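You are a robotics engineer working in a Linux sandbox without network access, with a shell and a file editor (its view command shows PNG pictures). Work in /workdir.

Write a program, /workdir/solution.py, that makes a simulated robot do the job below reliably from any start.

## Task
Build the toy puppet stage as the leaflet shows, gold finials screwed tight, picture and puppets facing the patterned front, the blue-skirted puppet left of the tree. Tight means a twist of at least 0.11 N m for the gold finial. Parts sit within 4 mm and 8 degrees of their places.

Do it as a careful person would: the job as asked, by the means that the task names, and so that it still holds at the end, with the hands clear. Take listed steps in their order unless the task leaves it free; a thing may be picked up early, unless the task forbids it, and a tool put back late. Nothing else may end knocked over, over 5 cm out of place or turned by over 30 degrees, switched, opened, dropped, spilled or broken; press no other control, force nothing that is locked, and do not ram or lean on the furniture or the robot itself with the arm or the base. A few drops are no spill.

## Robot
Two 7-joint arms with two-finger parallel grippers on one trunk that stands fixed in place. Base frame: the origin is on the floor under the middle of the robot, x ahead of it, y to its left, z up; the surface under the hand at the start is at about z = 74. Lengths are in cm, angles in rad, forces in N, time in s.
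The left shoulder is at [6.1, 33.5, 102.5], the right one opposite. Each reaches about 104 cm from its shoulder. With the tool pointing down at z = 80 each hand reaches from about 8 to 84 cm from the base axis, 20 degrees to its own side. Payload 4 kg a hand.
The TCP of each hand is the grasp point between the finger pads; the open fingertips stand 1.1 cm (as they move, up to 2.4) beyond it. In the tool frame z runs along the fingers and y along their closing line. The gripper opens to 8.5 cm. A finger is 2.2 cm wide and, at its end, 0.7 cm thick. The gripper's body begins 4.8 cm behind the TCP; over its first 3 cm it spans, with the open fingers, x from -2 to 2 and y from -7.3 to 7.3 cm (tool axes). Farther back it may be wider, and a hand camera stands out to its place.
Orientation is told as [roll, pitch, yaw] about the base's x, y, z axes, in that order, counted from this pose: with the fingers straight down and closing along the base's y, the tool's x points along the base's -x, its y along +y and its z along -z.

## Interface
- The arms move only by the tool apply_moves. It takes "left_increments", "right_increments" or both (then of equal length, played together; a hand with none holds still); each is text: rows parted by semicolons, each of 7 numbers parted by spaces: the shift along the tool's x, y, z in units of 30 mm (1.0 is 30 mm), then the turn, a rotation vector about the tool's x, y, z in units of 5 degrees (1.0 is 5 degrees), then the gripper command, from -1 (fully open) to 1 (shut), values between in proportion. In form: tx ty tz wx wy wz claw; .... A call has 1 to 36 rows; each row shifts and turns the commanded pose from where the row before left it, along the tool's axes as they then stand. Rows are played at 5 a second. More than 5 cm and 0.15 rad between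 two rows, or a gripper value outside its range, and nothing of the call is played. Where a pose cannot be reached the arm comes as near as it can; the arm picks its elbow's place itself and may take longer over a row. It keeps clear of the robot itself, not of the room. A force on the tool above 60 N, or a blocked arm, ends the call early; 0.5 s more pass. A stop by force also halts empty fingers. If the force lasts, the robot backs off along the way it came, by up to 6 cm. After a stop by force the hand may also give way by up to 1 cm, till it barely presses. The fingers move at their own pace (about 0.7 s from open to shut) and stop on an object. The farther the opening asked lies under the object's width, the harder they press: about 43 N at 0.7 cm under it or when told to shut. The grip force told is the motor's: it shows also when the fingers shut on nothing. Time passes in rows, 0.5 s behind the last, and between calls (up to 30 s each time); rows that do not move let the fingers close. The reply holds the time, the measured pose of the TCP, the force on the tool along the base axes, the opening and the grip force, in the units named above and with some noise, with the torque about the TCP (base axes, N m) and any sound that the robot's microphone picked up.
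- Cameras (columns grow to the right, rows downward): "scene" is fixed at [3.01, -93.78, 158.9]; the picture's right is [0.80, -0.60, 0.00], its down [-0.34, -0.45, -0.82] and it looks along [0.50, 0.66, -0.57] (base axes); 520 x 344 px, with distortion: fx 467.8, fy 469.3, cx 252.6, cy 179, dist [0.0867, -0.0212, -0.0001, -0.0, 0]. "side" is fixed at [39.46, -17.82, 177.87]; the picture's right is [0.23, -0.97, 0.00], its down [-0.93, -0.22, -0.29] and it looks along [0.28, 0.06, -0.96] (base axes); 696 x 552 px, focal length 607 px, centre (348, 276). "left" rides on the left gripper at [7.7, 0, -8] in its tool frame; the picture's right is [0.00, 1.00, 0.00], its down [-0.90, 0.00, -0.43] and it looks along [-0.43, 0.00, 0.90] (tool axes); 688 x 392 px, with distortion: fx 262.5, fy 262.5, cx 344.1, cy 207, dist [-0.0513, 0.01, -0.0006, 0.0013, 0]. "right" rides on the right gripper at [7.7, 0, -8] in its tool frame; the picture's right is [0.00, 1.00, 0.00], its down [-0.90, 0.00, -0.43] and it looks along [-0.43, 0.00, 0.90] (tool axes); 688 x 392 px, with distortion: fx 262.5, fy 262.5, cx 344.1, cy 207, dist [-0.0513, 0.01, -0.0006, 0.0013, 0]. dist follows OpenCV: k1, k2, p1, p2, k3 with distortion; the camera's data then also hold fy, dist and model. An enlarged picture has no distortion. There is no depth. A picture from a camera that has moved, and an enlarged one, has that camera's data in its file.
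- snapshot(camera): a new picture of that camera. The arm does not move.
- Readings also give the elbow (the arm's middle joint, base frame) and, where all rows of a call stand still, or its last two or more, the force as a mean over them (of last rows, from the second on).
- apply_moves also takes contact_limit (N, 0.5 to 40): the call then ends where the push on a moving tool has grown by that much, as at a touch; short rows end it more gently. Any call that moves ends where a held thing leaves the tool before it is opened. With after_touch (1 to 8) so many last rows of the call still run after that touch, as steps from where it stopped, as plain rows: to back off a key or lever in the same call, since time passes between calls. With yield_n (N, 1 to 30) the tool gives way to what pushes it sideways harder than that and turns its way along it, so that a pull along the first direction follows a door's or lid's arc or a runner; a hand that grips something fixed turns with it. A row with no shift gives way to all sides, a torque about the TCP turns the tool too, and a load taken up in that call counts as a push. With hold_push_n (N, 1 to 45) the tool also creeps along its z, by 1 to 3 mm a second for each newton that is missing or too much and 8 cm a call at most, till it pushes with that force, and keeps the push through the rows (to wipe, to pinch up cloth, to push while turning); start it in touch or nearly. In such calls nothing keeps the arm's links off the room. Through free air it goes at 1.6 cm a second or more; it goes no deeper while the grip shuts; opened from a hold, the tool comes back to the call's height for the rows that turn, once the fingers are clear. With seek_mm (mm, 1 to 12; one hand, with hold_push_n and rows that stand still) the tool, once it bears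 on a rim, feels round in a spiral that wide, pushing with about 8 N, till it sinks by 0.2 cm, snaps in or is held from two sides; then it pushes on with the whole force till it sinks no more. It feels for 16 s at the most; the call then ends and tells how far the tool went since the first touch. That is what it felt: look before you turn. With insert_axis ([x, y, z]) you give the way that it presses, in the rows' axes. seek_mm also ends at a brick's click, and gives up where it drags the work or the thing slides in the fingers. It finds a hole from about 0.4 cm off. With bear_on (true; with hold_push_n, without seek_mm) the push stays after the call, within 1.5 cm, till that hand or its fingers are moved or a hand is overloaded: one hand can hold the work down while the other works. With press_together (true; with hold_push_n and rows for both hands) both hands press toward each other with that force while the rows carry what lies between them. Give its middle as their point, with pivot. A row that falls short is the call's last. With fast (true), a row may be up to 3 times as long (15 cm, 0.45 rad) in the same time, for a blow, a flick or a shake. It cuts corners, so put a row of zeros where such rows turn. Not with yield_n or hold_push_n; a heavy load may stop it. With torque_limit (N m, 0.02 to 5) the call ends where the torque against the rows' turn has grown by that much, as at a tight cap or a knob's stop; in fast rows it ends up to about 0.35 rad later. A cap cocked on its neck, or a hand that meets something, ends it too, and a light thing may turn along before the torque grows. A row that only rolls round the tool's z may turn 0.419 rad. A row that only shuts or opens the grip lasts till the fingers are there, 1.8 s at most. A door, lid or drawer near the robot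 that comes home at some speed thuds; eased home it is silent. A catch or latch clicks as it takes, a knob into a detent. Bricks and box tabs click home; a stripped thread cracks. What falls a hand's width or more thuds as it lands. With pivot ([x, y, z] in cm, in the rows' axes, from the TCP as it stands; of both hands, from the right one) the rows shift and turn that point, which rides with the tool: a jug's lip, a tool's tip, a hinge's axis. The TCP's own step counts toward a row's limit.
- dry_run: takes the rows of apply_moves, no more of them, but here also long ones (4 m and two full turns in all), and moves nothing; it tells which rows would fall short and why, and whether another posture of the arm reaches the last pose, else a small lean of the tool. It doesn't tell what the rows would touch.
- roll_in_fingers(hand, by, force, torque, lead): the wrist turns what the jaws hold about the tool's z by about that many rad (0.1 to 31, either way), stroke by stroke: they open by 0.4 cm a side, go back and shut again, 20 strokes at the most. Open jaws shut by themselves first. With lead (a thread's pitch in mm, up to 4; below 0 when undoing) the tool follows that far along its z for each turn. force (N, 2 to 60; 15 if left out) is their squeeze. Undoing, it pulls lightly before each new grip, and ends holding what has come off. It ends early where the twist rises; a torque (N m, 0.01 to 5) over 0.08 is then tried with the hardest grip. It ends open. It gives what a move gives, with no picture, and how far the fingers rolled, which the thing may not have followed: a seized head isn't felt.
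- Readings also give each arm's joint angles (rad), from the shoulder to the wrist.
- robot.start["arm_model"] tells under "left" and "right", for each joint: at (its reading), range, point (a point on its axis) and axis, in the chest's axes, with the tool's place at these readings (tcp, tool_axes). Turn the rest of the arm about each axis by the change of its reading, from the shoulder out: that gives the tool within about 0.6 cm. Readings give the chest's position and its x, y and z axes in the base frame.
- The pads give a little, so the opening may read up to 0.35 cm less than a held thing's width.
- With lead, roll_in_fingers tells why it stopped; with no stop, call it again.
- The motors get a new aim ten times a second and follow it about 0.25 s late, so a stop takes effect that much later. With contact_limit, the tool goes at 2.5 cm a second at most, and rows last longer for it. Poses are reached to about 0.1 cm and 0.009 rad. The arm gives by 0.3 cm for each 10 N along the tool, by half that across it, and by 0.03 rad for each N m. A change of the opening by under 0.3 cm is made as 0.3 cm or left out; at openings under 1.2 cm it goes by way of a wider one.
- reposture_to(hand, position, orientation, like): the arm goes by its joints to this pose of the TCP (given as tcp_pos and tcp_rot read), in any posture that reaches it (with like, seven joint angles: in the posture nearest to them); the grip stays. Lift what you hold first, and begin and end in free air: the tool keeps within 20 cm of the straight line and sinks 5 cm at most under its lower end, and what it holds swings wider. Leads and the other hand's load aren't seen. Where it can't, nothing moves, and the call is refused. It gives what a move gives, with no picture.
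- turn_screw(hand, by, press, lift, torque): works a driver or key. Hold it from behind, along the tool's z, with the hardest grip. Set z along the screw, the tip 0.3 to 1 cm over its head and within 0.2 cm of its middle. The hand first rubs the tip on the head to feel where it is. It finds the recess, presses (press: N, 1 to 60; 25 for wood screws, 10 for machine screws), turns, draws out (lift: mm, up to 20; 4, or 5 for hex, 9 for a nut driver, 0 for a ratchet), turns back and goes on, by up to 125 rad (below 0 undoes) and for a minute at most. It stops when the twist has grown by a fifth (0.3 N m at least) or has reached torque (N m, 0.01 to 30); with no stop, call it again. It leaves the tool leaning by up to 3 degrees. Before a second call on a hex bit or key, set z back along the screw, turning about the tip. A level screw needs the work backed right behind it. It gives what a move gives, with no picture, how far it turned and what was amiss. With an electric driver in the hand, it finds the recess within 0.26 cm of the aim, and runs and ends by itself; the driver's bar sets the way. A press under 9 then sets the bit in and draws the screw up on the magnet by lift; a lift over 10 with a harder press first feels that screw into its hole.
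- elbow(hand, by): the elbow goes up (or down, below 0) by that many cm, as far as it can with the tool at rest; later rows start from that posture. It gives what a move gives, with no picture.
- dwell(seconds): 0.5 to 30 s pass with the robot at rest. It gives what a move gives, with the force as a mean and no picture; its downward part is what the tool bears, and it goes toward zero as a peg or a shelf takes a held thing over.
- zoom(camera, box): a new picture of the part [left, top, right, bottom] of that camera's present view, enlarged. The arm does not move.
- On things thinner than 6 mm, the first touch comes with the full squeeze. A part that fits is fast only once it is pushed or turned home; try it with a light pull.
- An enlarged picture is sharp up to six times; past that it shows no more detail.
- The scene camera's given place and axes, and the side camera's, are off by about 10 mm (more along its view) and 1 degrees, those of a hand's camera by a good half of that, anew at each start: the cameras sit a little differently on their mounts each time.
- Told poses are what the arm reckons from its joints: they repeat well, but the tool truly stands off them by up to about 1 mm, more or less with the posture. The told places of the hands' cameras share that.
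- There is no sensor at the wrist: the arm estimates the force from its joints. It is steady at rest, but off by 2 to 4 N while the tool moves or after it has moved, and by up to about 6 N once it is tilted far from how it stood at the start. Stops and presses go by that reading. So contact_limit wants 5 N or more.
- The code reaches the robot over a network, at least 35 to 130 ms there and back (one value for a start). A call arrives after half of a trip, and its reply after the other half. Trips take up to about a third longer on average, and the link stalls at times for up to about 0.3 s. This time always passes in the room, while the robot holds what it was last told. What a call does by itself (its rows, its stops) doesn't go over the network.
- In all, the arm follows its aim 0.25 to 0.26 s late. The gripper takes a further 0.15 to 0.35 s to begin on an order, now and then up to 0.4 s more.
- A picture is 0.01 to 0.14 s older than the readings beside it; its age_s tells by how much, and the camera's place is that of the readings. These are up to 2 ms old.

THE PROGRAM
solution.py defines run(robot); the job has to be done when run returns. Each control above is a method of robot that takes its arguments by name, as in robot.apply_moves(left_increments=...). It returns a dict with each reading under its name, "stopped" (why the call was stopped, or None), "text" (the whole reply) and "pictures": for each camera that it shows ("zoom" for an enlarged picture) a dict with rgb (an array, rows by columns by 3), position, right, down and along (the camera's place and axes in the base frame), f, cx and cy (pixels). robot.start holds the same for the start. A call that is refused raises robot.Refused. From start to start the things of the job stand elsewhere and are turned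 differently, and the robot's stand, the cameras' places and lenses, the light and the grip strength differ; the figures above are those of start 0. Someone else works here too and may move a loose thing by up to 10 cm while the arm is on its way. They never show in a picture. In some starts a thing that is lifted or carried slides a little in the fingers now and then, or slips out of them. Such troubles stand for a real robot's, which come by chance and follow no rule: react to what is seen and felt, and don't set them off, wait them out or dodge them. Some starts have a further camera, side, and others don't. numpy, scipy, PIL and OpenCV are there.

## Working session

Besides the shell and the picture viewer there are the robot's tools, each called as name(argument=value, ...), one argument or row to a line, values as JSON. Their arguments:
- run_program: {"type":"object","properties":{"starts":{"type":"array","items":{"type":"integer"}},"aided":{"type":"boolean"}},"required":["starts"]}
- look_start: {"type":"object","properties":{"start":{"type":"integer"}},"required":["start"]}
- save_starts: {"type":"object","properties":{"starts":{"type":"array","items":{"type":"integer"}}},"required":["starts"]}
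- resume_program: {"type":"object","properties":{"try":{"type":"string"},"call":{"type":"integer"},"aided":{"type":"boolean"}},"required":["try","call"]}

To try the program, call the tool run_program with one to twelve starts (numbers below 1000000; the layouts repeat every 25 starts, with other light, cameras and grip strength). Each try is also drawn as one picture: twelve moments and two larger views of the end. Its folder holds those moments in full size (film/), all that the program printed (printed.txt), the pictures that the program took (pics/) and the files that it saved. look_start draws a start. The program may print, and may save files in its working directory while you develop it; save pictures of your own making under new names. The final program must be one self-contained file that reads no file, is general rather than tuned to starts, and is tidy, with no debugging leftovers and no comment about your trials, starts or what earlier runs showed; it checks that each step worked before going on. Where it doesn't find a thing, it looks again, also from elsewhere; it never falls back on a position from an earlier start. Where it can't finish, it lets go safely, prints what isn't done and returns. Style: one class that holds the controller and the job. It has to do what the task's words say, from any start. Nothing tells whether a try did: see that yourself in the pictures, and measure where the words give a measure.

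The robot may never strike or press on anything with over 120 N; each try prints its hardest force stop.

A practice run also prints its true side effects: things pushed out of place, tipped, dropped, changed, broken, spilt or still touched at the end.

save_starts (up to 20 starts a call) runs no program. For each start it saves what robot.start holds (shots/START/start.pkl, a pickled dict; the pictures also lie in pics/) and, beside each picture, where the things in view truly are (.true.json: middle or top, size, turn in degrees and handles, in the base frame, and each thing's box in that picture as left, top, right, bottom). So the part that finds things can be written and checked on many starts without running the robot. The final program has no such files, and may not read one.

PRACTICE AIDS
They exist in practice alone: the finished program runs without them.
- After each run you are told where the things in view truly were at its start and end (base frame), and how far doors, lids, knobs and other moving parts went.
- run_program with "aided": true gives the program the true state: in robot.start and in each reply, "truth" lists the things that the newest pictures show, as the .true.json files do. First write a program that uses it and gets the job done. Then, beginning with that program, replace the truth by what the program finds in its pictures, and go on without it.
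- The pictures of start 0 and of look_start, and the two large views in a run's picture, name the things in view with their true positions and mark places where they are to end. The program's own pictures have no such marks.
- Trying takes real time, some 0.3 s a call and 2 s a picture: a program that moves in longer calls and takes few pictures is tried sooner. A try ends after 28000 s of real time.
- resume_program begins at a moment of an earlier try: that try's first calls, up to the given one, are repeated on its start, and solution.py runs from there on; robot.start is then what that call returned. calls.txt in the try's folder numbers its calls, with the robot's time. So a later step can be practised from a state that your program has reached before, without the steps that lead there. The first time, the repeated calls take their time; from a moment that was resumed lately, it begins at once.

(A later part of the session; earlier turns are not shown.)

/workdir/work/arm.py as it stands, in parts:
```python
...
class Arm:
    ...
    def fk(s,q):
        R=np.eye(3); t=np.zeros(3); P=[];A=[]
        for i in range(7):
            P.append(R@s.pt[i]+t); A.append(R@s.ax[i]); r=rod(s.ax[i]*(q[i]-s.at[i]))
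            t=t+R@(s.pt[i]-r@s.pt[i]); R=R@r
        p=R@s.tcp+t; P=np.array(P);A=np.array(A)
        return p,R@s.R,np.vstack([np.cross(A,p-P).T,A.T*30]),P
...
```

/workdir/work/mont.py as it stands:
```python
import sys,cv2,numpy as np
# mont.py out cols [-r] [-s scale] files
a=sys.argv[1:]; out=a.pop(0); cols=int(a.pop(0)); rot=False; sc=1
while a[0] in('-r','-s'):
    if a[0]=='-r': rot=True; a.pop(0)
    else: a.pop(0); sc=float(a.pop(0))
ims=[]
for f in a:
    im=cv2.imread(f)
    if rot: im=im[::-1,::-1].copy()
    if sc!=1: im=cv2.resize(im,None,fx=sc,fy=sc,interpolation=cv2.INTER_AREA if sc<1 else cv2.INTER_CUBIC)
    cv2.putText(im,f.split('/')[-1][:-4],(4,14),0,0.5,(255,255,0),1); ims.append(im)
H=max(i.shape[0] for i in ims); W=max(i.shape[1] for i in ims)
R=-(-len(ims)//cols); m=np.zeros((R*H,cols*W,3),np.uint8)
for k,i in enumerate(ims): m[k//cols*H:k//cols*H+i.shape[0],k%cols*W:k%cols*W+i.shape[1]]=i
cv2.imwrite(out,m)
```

View /workdir/work/m.png

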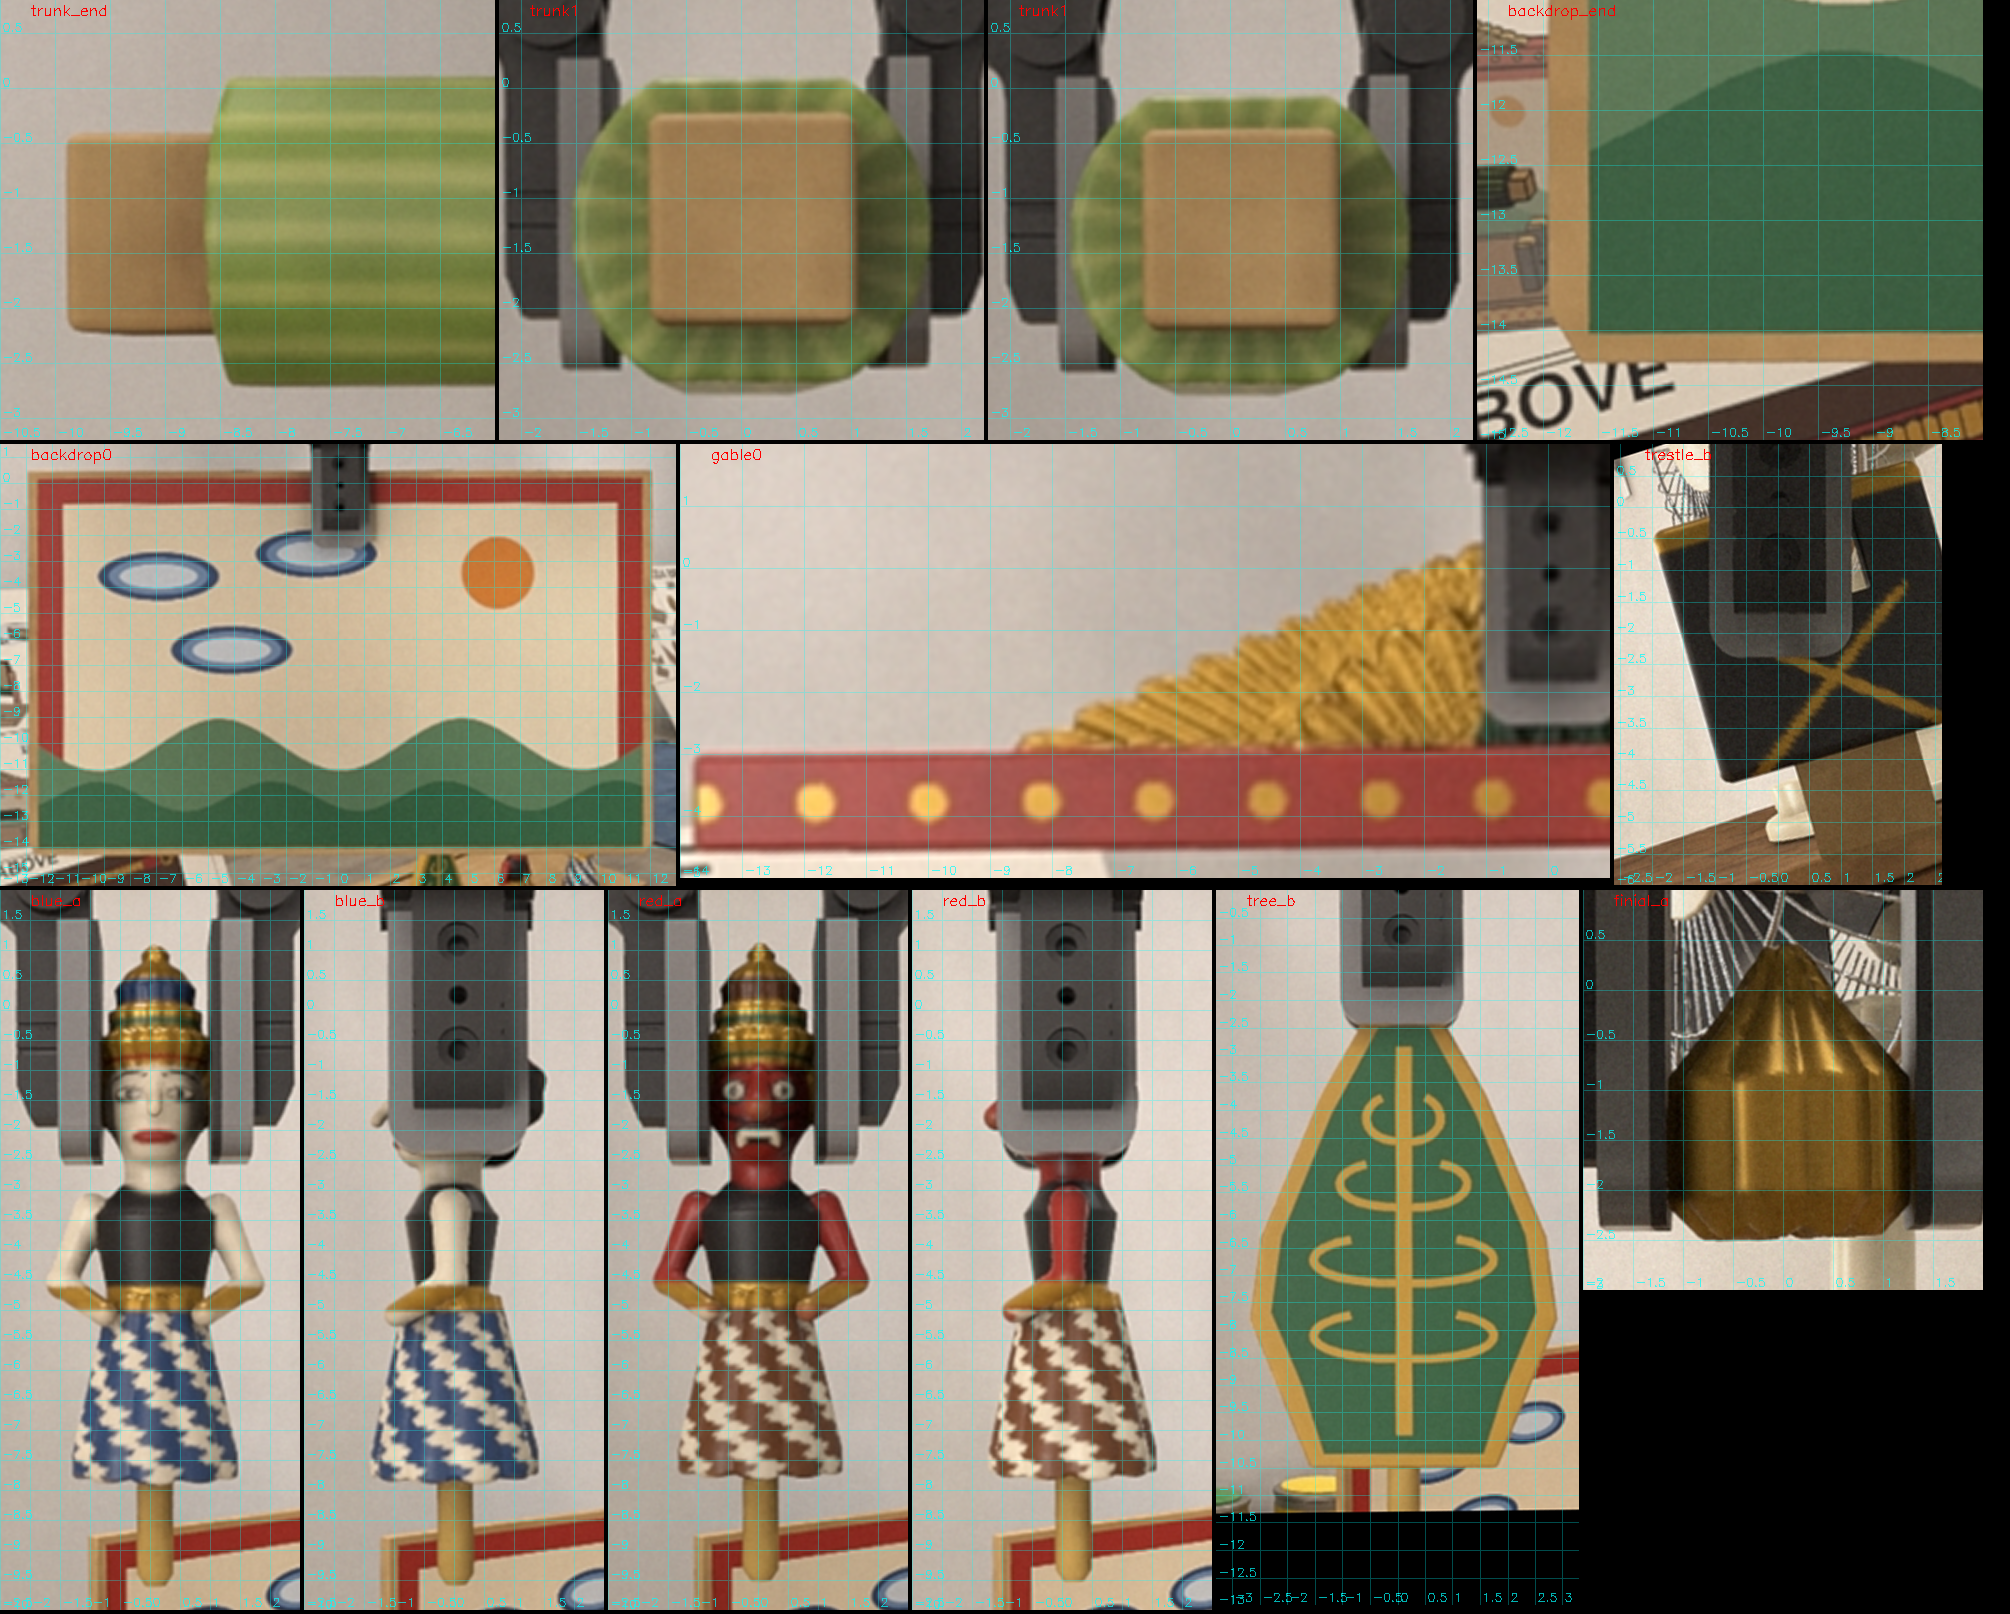

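```bash
cd /workdir/work; cat > t.py <<'EOF'
from dev import *
st=pickle.load(open('/workdir/shots/0/start.pkl','rb'))
print([k for k in st])
for h in('left','right'):
    m=st['arm_model'][h]; print(h,m['range'],m['at'])
    a=Arm(st,h); p,R,J,P=a.fk(np.zeros(7)); print(p,R.round(2).tolist()); print(P.round(2).tolist()); print((J[3:]/30).T.round(2).tolist())
for k,v in st['pictures']['left'].items(): print(k,v if k!='rgb' else v.shape)
p=pickle.load(open('/workdir/runs/017_start0/backdrop1.pkl','rb'))
for k,v in p.items(): print(k,v if k!='rgb' else v.shape)
for s in range(25):
    st=pickle.load(open('/workdir/shots/%d/start.pkl'%s,'rb')); print(s,[ (round(st['pictures'][h]['f'],1),round(st['pictures'][h]['cx']),round(st['pictures'][h]['cy'])) for h in('left','right')],st['left_tcp_pos'],st['right_tcp_pos'],st['left_joint angles'][6],st['right_joint angles'][6])
EOF
python t.py; python mont.py m.png 3 -r ../runs/004_start0/trestle.png ../runs/010_start0/trestle_{top,b}.png ../runs/010_start0/finial_{under,top,own}.png
```

```text
['stopped', 'text', 'time', 'left_tcp_pos', 'left_tcp_rot', 'left_ft_force', 'left_torque', 'left_opening', 'left_grasp_force', 'left_joint angles', 'left_elbow', 'right_tcp_pos', 'right_tcp_rot', 'right_ft_force', 'right_torque', 'right_opening', 'right_grasp_force', 'right_joint angles', 'right_elbow', 'chest position', 'chest axes', 'pictures', 'arm_model']
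left [[-3.05433, 3.05433], [-2.19911, 2.19911], [-3.05433, 3.05433], [0.03491, 2.53073], [-3.05433, 3.05433], [-2.04204, 2.04204], [-3.05433, 3.05433]] [0.11327, 0.32132, -0.52325, 1.36171, 0.15848, 1.50098, 2.51851]
[  5.999  32.867 206.936] [[-1.0, -0.0, -0.0], [0.0, -1.0, -0.0], [-0.0, -0.0, 1.0]]
[[6.0, 33.0, 89.64], [6.0, 33.53, 102.48], [6.01, 34.18, 123.52], [6.01, 33.54, 144.56], [6.01, 32.9, 165.4], [6.01, 32.88, 175.99], [6.01, 32.87, 192.73]]
[[0.0, 0.0, -1.0], [0.0, 1.0, 0.0], [0.0, 0.0, 1.0], [0.0, 1.0, 0.0], [-0.0, 0.0, 1.0], [0.0, 1.0, -0.0], [-0.0, -0.0, 1.0]]
right [[-3.05433, 3.05433], [-2.19911, 2.19911], [-3.05433, 3.05433], [0.03491, 2.53073], [-3.05433, 3.05433], [-2.04204, 2.04204], [-3.05433, 3.05433]] [-0.31049, 0.29514, -0.93288, 1.47847, 0.23667, 1.48475, 2.51886]
[  6.002 -32.857 206.951] [[-1.0, -0.0, 0.0], [0.0, -1.0, -0.0], [0.0, -0.0, 1.0]]
[[6.0, -33.0, 89.64], [6.0, -33.53, 102.48], [6.0, -34.18, 123.52], [6.0, -33.54, 144.56], [6.0, -32.9, 165.41], [6.0, -32.88, 176.0], [6.0, -32.86, 192.75]]
[[0.0, 0.0, 1.0], [-0.0, 1.0, 0.0], [-0.0, 0.0, -1.0], [0.0, 1.0, 0.0], [0.0, 0.0, -1.0], [-0.0, 1.0, 0.0], [-0.0, 0.0, -1.0]]
position [ 36.4   13.27 117.43]
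right [0.003 1.    0.001]
down [ 0.903 -0.003  0.429]
along [ 0.429 -0.    -0.903]
f 262.5
cx 344.1
cy 207.0
fy 262.5
dist [-0.051  0.01  -0.001  0.001  0.   ]
model radial
age_s 0.099
rgb (392, 688, 3)
position [ 37.18   7.43 103.27]
right [ 0.786  0.618 -0.005]
down [ 0.009 -0.003  1.   ]
along [ 0.618 -0.786 -0.008]
f 292.7
cx 341.5
cy 235.7
age_s 0.12
rgb (389, 688, 3)
tcp {'left': (array([ 43.63,  -0.85, 106.67]), array([[-0.275,  0.786,  0.554],
       [ 0.341,  0.618, -0.709],
       [-0.899, -0.006, -0.437]])), 'right': (array([ 56.  , -15.98, 105.92]), array([[ 0.619, -0.786, -0.006],
       [-0.786, -0.619,  0.001],
       [-0.004,  0.004, -1.   ]]))}
0 [(262.5, 344, 207), (262.5, 344, 207)] [43.98, 13.25, 109.42] [42.06, -18.55, 109.44] 2.519 2.519
1 [(262.5, 344, 207), (262.5, 344, 207)] [50.5, 20.12, 102.74] [47.41, -26.53, 105.64] 2.552 2.501
2 [(262.5, 344, 207), (262.5, 344, 207)] [43.56, 14.7, 105.02] [42.06, -18.64, 108.39] 2.48 2.505
3 [(262.5, 344, 207), (262.5, 344, 207)] [32.2, 56.06, 107.28] [49.19, -23.09, 99.49] -2.402 2.354
4 [(262.5, 344, 207), (262.5, 344, 207)] [44.15, 12.92, 109.18] [41.68, -19.55, 110.43] 2.512 2.52
5 [(262.5, 344, 207), (262.5, 344, 207)] [44.93, 9.79, 103.72] [49.85, -21.68, 101.71] 2.431 2.527
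6 [(262.5, 344, 207), (262.5, 344, 207)] [42.45, 17.62, 109.44] [52.66, -34.16, 99.94] 2.608 -2.616
7 [(262.5, 344, 207), (262.5, 344, 207)] [50.62, 19.74, 104.78] [47.38, -26.6, 105.88] 2.599 2.503
8 [(262.5, 344, 207), (262.5, 344, 207)] [51.82, 16.35, 102.54] [42.59, -17.26, 110.06] 2.491 2.56
9 [(262.5, 344, 207), (262.5, 344, 207)] [44.67, 10.83, 107.5] [45.51, -29.64, 105.18] 2.461 2.436
10 [(262.5, 344, 207), (262.5, 344, 207)] [43.13, 62.48, 103.11] [48.92, -23.73, 105.29] -2.33 2.499
11 [(262.5, 344, 207), (262.5, 344, 207)] [42.81, 16.87, 105.99] [46.23, -28.52, 107.39] 2.567 2.517
12 [(262.5, 344, 207), (262.5, 344, 207)] [43.75, 14.08, 107.08] [47.26, -26.83, 108.11] 2.491 2.532
13 [(262.5, 344, 207), (262.5, 344, 207)] [50.94, 19.15, 103.36] [51.4, -17.59, 101.64] 2.573 2.494
14 [(262.5, 344, 207), (262.5, 344, 207)] [42.2, 18.46, 110.03] [41.92, -18.9, 107.14] 2.621 2.597
15 [(262.5, 344, 207), (262.5, 344, 207)] [50.78, 19.35, 103.4] [49.71, -22.0, 104.55] 2.548 2.485
16 [(262.5, 344, 207), (262.5, 344, 207)] [51.06, 18.71, 100.08] [48.8, -23.95, 104.0] 2.541 2.484
17 [(262.5, 344, 207), (262.5, 344, 207)] [43.89, 13.47, 107.86] [41.76, -19.22, 108.14] 2.506 2.463
18 [(262.5, 344, 207), (262.5, 344, 207)] [43.25, 15.62, 107.83] [45.12, -30.35, 105.27] 2.541 2.44
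19 [(262.5, 344, 207), (262.5, 344, 207)] [42.39, 18.01, 109.01] [48.15, -25.19, 103.98] 2.611 2.648
20 [(262.5, 344, 207), (262.5, 344, 207)] [49.36, 22.62, 103.66] [47.19, -26.92, 100.28] 2.611 2.398
21 [(262.5, 344, 207), (262.5, 344, 207)] [43.32, 15.23, 107.49] [46.54, -28.1, 107.79] 2.515 2.527
22 [(262.5, 344, 207), (262.5, 344, 207)] [48.77, 24.06, 103.1] [48.24, -25.1, 104.03] 2.621 2.485
23 [(262.5, 344, 207), (262.5, 344, 207)] [49.4, 22.58, 105.41] [48.8, -23.81, 105.16] 2.452 2.623
24 [(262.5, 344, 207), (262.5, 344, 207)] [43.0, 16.29, 108.65] [51.22, -28.56, 100.47] 2.538 2.426
```

View /workdir/work/m.png

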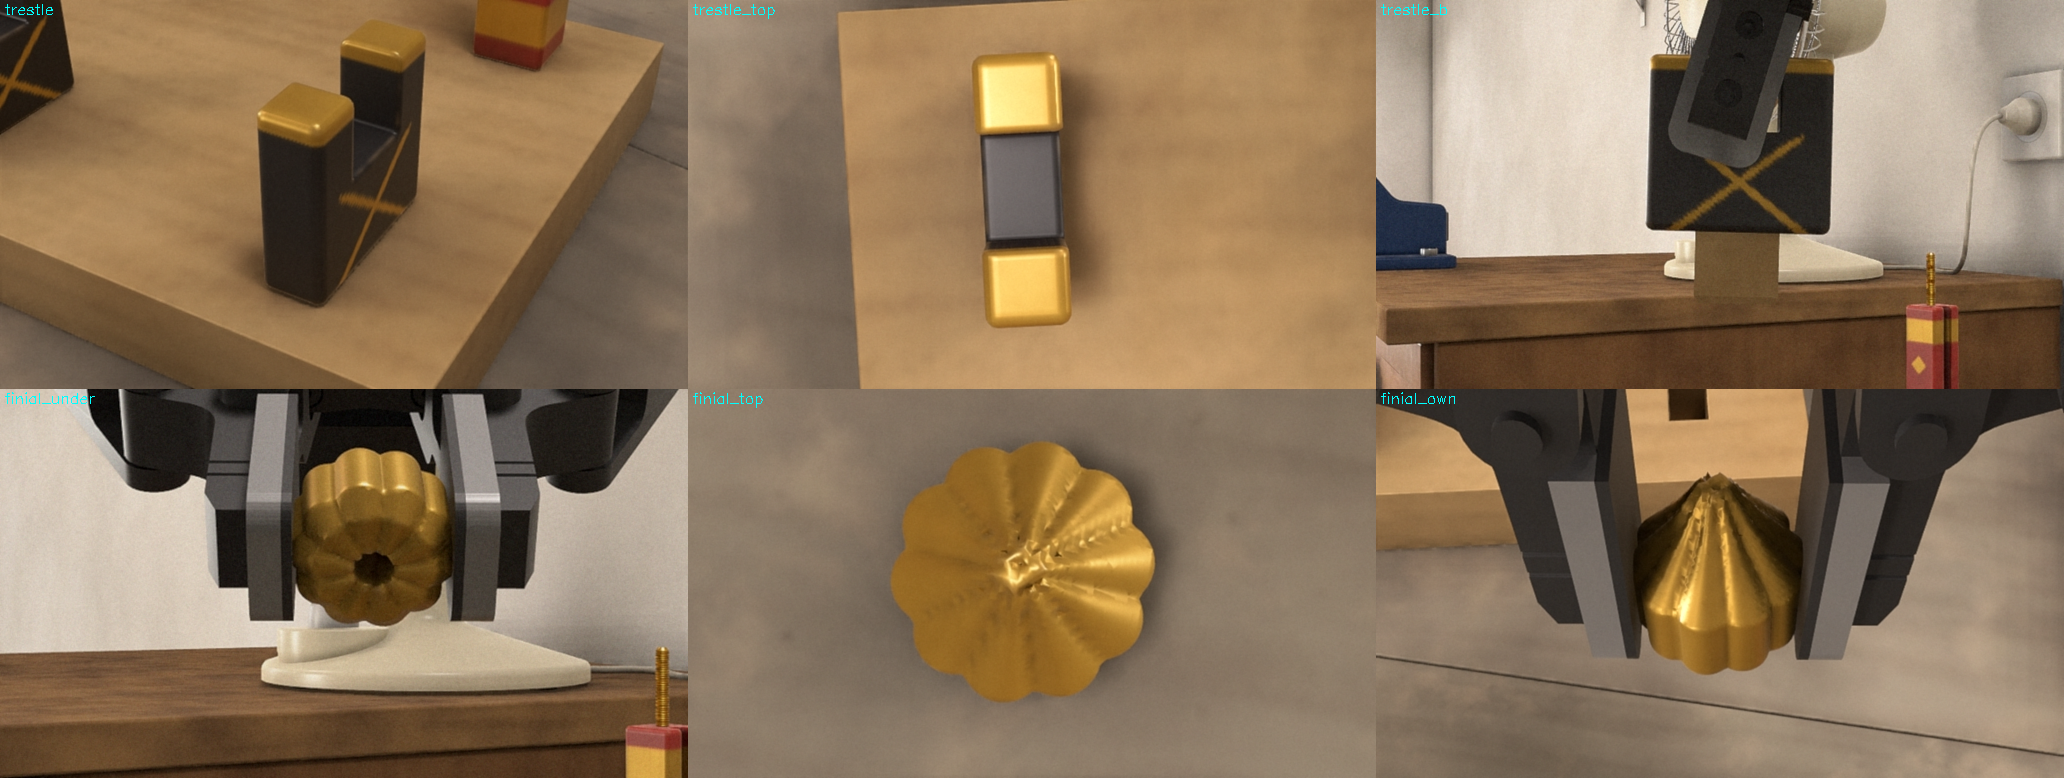

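```bash
mkdir -p /workdir/work/src; cd /workdir/work; cat > src/a_geometry.py <<'EOF'
"""Builds the toy puppet stage in the order of its leaflet.

Every part is modelled as a few coloured convex pieces. A colour template finds a part in the
hand cameras' pictures and a fit of its outline measures it. While one hand holds a part over
its place, the other looks at both from two sides, so that only their offset has to be right.

Lengths are in cm. Poses are 4 x 4 matrices. A part's x points to its back, y to the left, z up.
"""
import itertools
from types import SimpleNamespace as Record

import cv2
import numpy as np
from numpy.linalg import inv, norm
from scipy.spatial import ConvexHull
from scipy.spatial.transform import Rotation

HANDS = ("left", "right")
OTHER = {"left": "right", "right": "left"}
X, Y, Z = np.eye(3)
TOOL_DOWN = np.diag([-1.0, 1.0, -1.0])
TABLE_Z = 74.0


# ---------------------------------------------------------------------------------- poses

def turn(vector):
    return cv2.Rodrigues(np.asarray(vector, float))[0]


def turn_of(matrix):
    return Rotation.from_matrix(matrix[:3, :3]).as_rotvec()


def unit(vectors):
    return vectors / (norm(vectors, axis=-1, keepdims=True) + 1e-12)


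def pose(position=(0, 0, 0), rotation=np.eye(3)):
    result = np.eye(4)
    result[:3, :3], result[:3, 3] = rotation, position
    return result


def place(frame, points):
    return np.asarray(points, float) @ frame[:3, :3].T + frame[:3, 3]


def about(point, vector):
    """The motion that turns by a rotation vector about a point."""
    rotation = turn(vector)
    return pose(point - rotation @ point, rotation)


def between(first, second, share):
    step = turn_of(first[:3, :3].T @ second[:3, :3])
    return pose(first[:3, 3] + share * (second[:3, 3] - first[:3, 3]),
                first[:3, :3] @ turn(share * step))


def apart(first, second):
    """The distance and the angle between two poses."""
    cosine = (np.sum(first[:3, :3] * second[:3, :3]) - 1) / 2
    return norm(first[:3, 3] - second[:3, 3]), np.arccos(np.clip(cosine, -1, 1))


def heading(frame):
    return np.arctan2(frame[1, 0] - frame[0, 1], frame[0, 0] + frame[1, 1])


def upright(frame):
    return pose(frame[:3, 3], turn(heading(frame) * Z))


def spaced(reach, step):
    count = int(round(reach / step))
    return np.arange(-count, count + 1) * step


def grid(*axes):
    return np.stack(np.meshgrid(*axes, indexing="ij"), -1).reshape(-1, len(axes)).astype(float)


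# --------------------------------------------------------------------------------- shapes

def block(x, y, z):
    """Corners of a box; a single number is a half width."""
    return grid(*[(-side, side) if np.isscalar(side) else side for side in (x, y, z)])


def lathe(profile, squash=1.0, shift=(0, 0, 0), count=16):
    """A body of revolution about z from (radius, height) pairs."""
    angles = np.arange(count) * 2 * np.pi / count
    ring = np.c_[squash * np.cos(angles), np.sin(angles), 0 * angles] * (1 + 3.3 / count ** 2)
    return np.vstack([radius * ring + height * Z for radius, height in profile]) + shift


def plate(x, outline):
    """A prism along x from the (y, z) outline of its left half."""
    return np.array([(depth, side * y, z) for depth in x for y, z in outline for side in (1, -1)])


def limb(start, end, radius):
    ring = lathe([(radius, 0)], count=8)
    return np.vstack([ring + start, ring + end])


def piece(colour, points, role="solid", rounding=(0, 0, 0)):
    """A convex piece: a solid, paint on one, or the mouth of a hole in that colour."""
    return Record(colour=colour, points=points, role=role, rounding=rounding)


def shape(pieces, grain, **traits):
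    """Gathers the faces and edges of a part's pieces. grain is the size of its details."""
    faces, starts, edges = [], [], []
    for index, item in enumerate(pieces):
        hull = ConvexHull(item.points)
        _, distinct = np.unique(hull.equations.round(5) + 0.0, axis=0, return_index=True)
        starts.append(len(faces))
        faces.extend(hull.equations[distinct])
        for one, neighbours in enumerate(hull.neighbors):
            for corner, two in enumerate(neighbours):
                if one < two and norm(hull.equations[one] - hull.equations[two]) > 1e-5:
                    ends = item.points[np.delete(hull.simplices[one], corner)]
                    edges.append(np.r_[ends.ravel(), hull.equations[[one, two]].ravel(), index])
    edges = np.array(edges)
    corners = np.vstack([item.points for item in pieces])
    low, high = corners.min(0), corners.max(0)
    return Record(
        faces=np.array(faces), starts=np.array(starts), ends=edges[:, :6].reshape(-1, 2, 3),
        sides=edges[:, 6:14].reshape(-1, 2, 4), owner=edges[:, 14].astype(int),
        colour=np.array([list(COLOURS).index(item.colour) for item in pieces]),
        hole=np.array([item.role == "hole" for item in pieces]),
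        rounding=np.array([item.rounding for item in pieces]),
        low=np.array([item.points.min(0) for item in pieces]),
        high=np.array([item.points.max(0) for item in pieces]),
        corners=corners[ConvexHull(corners).vertices], middle=(low + high) / 2,
        radius=norm(high - low) / 2, grain=grain, **traits)


def cast(form, origin, rays):
    """How far unit rays go before they meet a shape, and which piece they meet."""
    slope = rays @ form.faces[:, :3].T + 1e-12
    reach = -(form.faces[:, :3] @ origin + form.faces[:, 3]) / slope
    enter = np.maximum.reduceat(np.where(slope < 0, reach, -np.inf), form.starts, axis=1)
    leave = np.minimum.reduceat(np.where(slope > 0, reach, np.inf), form.starts, axis=1)
    enter[(enter > leave) | (enter < 0)] = np.inf
    return enter.min(1), enter.argmin(1)


def distance(form, points):
    """A close lower bound of the points' distances from a shape."""
    heights = points @ form.faces[:, :3].T + form.faces[:, 3]
    by_faces = np.maximum.reduceat(heights, form.starts, axis=1)
    outside = np.maximum(form.low - points[:, None], points[:, None] - form.high)
    by_boxes = norm(np.maximum(outside, 0), axis=2)
    return np.where(by_faces > 0, np.maximum(by_faces, by_boxes), by_faces).min(1)


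# log(red / green), log(green / blue) and log(brightness) against the table: means, spreads
COLOURS = {
    "red": ((0.95, -0.05, -0.3), (0.33, 0.2, 0.6)),
    "gold": ((0.17, 0.75, 0.0), (0.12, 0.33, 0.7)),
    "wood": ((0.16, 0.32, 0.2), (0.08, 0.15, 0.6)),
    "brown": ((0.33, 0.16, -0.5), (0.14, 0.14, 0.6)),
    "umber": ((0.42, 0.28, -1.0), (0.2, 0.25, 0.6)),
    "black": ((-0.03, -0.05, -1.3), (0.15, 0.2, 0.45)),
    "green": ((-0.5, 0.25, -0.4), (0.25, 0.2, 0.6)),
    "lime": ((-0.2, 0.5, 0.15), (0.09, 0.28, 0.6)),
    "cream": ((0.03, 0.1, 0.45), (0.07, 0.1, 0.35)),
    "blue": ((-0.3, -0.45, -0.3), (0.22, 0.28, 0.6)),
}
TONE, SPREAD = np.array(list(COLOURS.values()), np.float32).transpose(1, 0, 2)
EOF
cat > src/b_kit.py <<'EOF'
# ------------------------------------------------------------------------------------ kit

FILM = 0.004
ROUND, ROUND_SIDES = (0.1, 0.1, 0.1), (0.1, 0.1, 0)
SIDES = (1, -1)
POST_AT = (4.2, 12.5)
TRESTLE_AT = (-3.8, 9.2)
FIGURE_STEP = 5.75
BOARD_HEIGHT = {"floor": 2.4, "post holder": 2.2, "figure holder": 2.2}


def floor_shape():
    sockets = [block(a, b, (0, 2 * FILM)) + (at[0], side * at[1], 0) for side in SIDES
               for at, a, b in ((POST_AT, 0.65, 0.65), (TRESTLE_AT, 1.05, 0.55))]
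    return shape([piece("umber", block(7, 14.8, (-2.4, 0))),
                  piece("brown", block(7, 14.8, (0, FILM)))]
                 + [piece("brown", mouth, "hole") for mouth in sockets], 1.2, turns=24)


def holder_shape(depth, width):
    return shape([piece("wood", block(depth / 2, width / 2, (-2.2, 0)))], 1.2, turns=24)


def post_shape():
    bands = [piece("gold", block(1 + FILM, 1 + FILM, z), rounding=ROUND_SIDES)
             for z in ((0.55, 1.75), (13.25, 14.45))]
    return shape([piece("red", block(1, 1, (0, 15)), rounding=ROUND),
                  piece("wood", block(0.6, 0.6, (-1.7, 0))),
                  piece("gold", lathe([(0.24, 15), (0.24, 17.7), (0.16, 17.8)], count=12)),
                  piece("red", block(0.32, (1, 1 + 2 * FILM), (0.1, 14.9)), "hole"), *bands],
                 0.4, turns=12)


def backdrop_shape():
    board = plate((-0.25, 0.25), [(11.75, 0), (12.05, 0.3), (12.05, 14.8)])
    under, over = (-0.25 - FILM, -0.25), (-0.25 - 2 * FILM, -0.25)
    return shape([piece("wood", board),
                  piece("red", block(under, 11.67, (4.0, 14.55))),
                  piece("cream", block(over, 10.7, (5.2, 13.6))),
                  piece("green", block(over, 11.67, (0.27, 3.6)))], 0.6, turns=48)


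def gable_shape():
    crest = plate((-0.65, 0.65), [(8.6, 1.6), (7.4, 2.25), (0.2, 5.4)])
    holes = [piece("red", lathe([(0.3, 1.6), (0.3, 1.6 + FILM)], shift=(0, side * POST_AT[1], 0),
                                count=12), "hole") for side in SIDES]
    return shape([piece("red", block(1, 13.7, (0, 1.6)), rounding=ROUND), piece("gold", crest),
                  *holes], 0.6, turns=48)


def finial_shape():
    body = lathe([(1.05, 0), (1.25, 0.25), (1.25, 1.6), (0.15, 2.88)])
    return shape([piece("gold", body)], 0.3, turns=1)


def trestle_shape():
    horns = [block(sorted((side * 0.95, side * 2.2)), 0.7, (0, 4.2)) for side in SIDES]
    caps = [block(sorted((side * (0.95 - FILM), side * (2.2 + FILM))), 0.7 + FILM,
                  (3.9, 4.2 + FILM)) for side in SIDES]
    return shape([piece("black", block(2.2, 0.7, (0, 2.4)), rounding=ROUND),
                  piece("wood", block(1, 0.5, (-1.7, 0)))]
                 + [piece("black", horn, rounding=ROUND) for horn in horns]
                 + [piece("gold", cap, rounding=ROUND) for cap in caps], 0.35, turns=16)


def trunk_shape():
    angles = np.linspace(-1, 1, 9) * np.arcsin(1.4 / 1.65)
    body = np.array([(side * 1.65 * np.cos(a), y, 1.65 * np.sin(a))
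                     for side in SIDES for a in angles for y in (-8.45, 8.45)])
    ends = [piece("wood", block(0.9, sorted((side * 8.45, side * 9.9)), 0.9), rounding=[0.06] * 3)
            for side in SIDES]
    holes = [piece("lime", lathe([(0.34, 1.4), (0.34, 1.4 + FILM)], shift=k * FIGURE_STEP * Y,
                                 count=12), "hole") for k in (-1, 0, 1)]
    return shape([piece("lime", body), *ends, *holes], 0.6, turns=36)


def pin():
    return piece("gold", lathe([(0.18, -1.77), (0.3, -1.6), (0.3, 0)], count=12))


def puppet_shape(skirt, skin):
    arms = []
    for side in SIDES:
        elbow = (0, side * 1.52, 3.25)
        arms += [piece(skin, limb((0, side * 1.1, 4.6), elbow, 0.28)),
                 piece("gold", limb(elbow, (-0.9, side * 0.75, 2.75), 0.22))]
    return shape([piece(skirt, lathe([(1.38, 0), (0.86, 2.85)], count=12)),
                  piece("gold", lathe([(0.83, 2.85), (0.83, 3.25)], count=12)),
                  piece("black", lathe([(0.8, 3.25), (1, 4.4), (0.55, 4.9)], 0.78, count=12)),
                  piece(skin, lathe([(0.5, 4.9), (0.85, 6.1), (0.88, 6.9)], 1.1, count=12)),
                  piece("gold", lathe([(0.92, 6.9), (0.85, 7.7), (0.2, 8.8)], count=12)),
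                  pin(), *arms], 0.35, turns=12)


def tree_shape():
    rim = [(1.7, 0), (2.8, 2.7), (2.6, 4.2), (0.85, 8.0), (0.02, 9.4)]
    leaf = [(1.47, 0.25), (2.42, 2.8), (2.27, 4.1), (0.6, 7.9), (0.02, 8.9)]
    return shape([piece("gold", plate((-0.3, 0.3), rim)),
                  piece("green", plate((-0.3 - FILM, 0.3 + FILM), leaf)), pin()], 0.4, turns=16)


SHAPES = {
    "floor": floor_shape(), "post holder": holder_shape(16, 17),
    "figure holder": holder_shape(15.5, 26), "post": post_shape(), "backdrop": backdrop_shape(),
    "gable": gable_shape(), "finial": finial_shape(), "trestle": trestle_shape(),
    "trunk": trunk_shape(), "tree": tree_shape(), "blue puppet": puppet_shape("blue", "cream"),
    "red puppet": puppet_shape("brown", "red"),
}
EOF
cat > mk.sh <<'EOF'
#!/bin/sh
cd /workdir/work; python - <<'PY'
import glob
open('stage.py','w').write('\n\n'.join(open(f).read().strip('\n')+'\n' for f in sorted(glob.glob('src/*.py'))).replace('\n\n\n    # ----','\n\n    # ----'))
PY
EOF
chmod +x mk.sh; ./mk.sh; python -c "
import time;t=time.time()
from stage import *
print(time.time()-t,{k:(len(s.faces),len(s.ends)) for k,s in SHAPES.items()})"; grep -i holder summ.txt | head -12
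```

```text
0.7542629241943359 {'floor': (36, 72), 'post holder': (6, 12), 'figure holder': (6, 12), 'post': (56, 120), 'backdrop': (26, 54), 'gable': (42, 102), 'finial': (50, 112), 'trestle': (36, 72), 'trunk': (74, 186), 'tree': (50, 120), 'blue puppet': (172, 408), 'red puppet': (172, 408)}
    figure holder                [62.0, -43.3, 75.1] [26.0, 15.5, 2.2] -92.0 0 [74.0, 76.2] 
    post holder                  [75.9, 15.5, 75.1] [17.0, 16.0, 2.2] -119.0 0 [74.0, 76.2] 
    post holder                  [76.3, 17.5, 75.1] [17.0, 16.0, 2.2] -104.0 0 [74.0, 76.2] 
    figure holder                [67.4, -47.1, 75.1] [26.0, 15.5, 2.2] -89.0 0 [74.0, 76.2] 
    figure holder                [62.5, -43.2, 75.1] [26.0, 15.5, 2.2] -103.0 0 [74.0, 76.2] 
    post holder                  [73.4, 18.0, 75.1] [17.0, 16.0, 2.2] -116.0 0 [74.0, 76.2] 
    figure holder                [64.7, -47.7, 75.1] [26.0, 15.5, 2.2] -92.0 0 [74.0, 76.2] 
    post holder                  [67.8, 15.8, 75.1] [17.0, 16.0, 2.2] -124.0 0 [74.0, 76.2] 
    figure holder                [65.8, -45.8, 75.1] [26.0, 15.5, 2.2] -77.0 0 [74.0, 76.2] 
    post holder                  [74.4, 16.2, 75.1] [17.0, 16.0, 2.2] -93.0 0 [74.0, 76.2] 
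    figure holder                [61.3, -38.5, 75.1] [26.0, 15.5, 2.2] -99.0 0 [74.0, 76.2] 
    post holder                  [75.5, 16.3, 75.1] [17.0, 16.0, 2.2] -65.0 0 [74.0, 76.2] 
```

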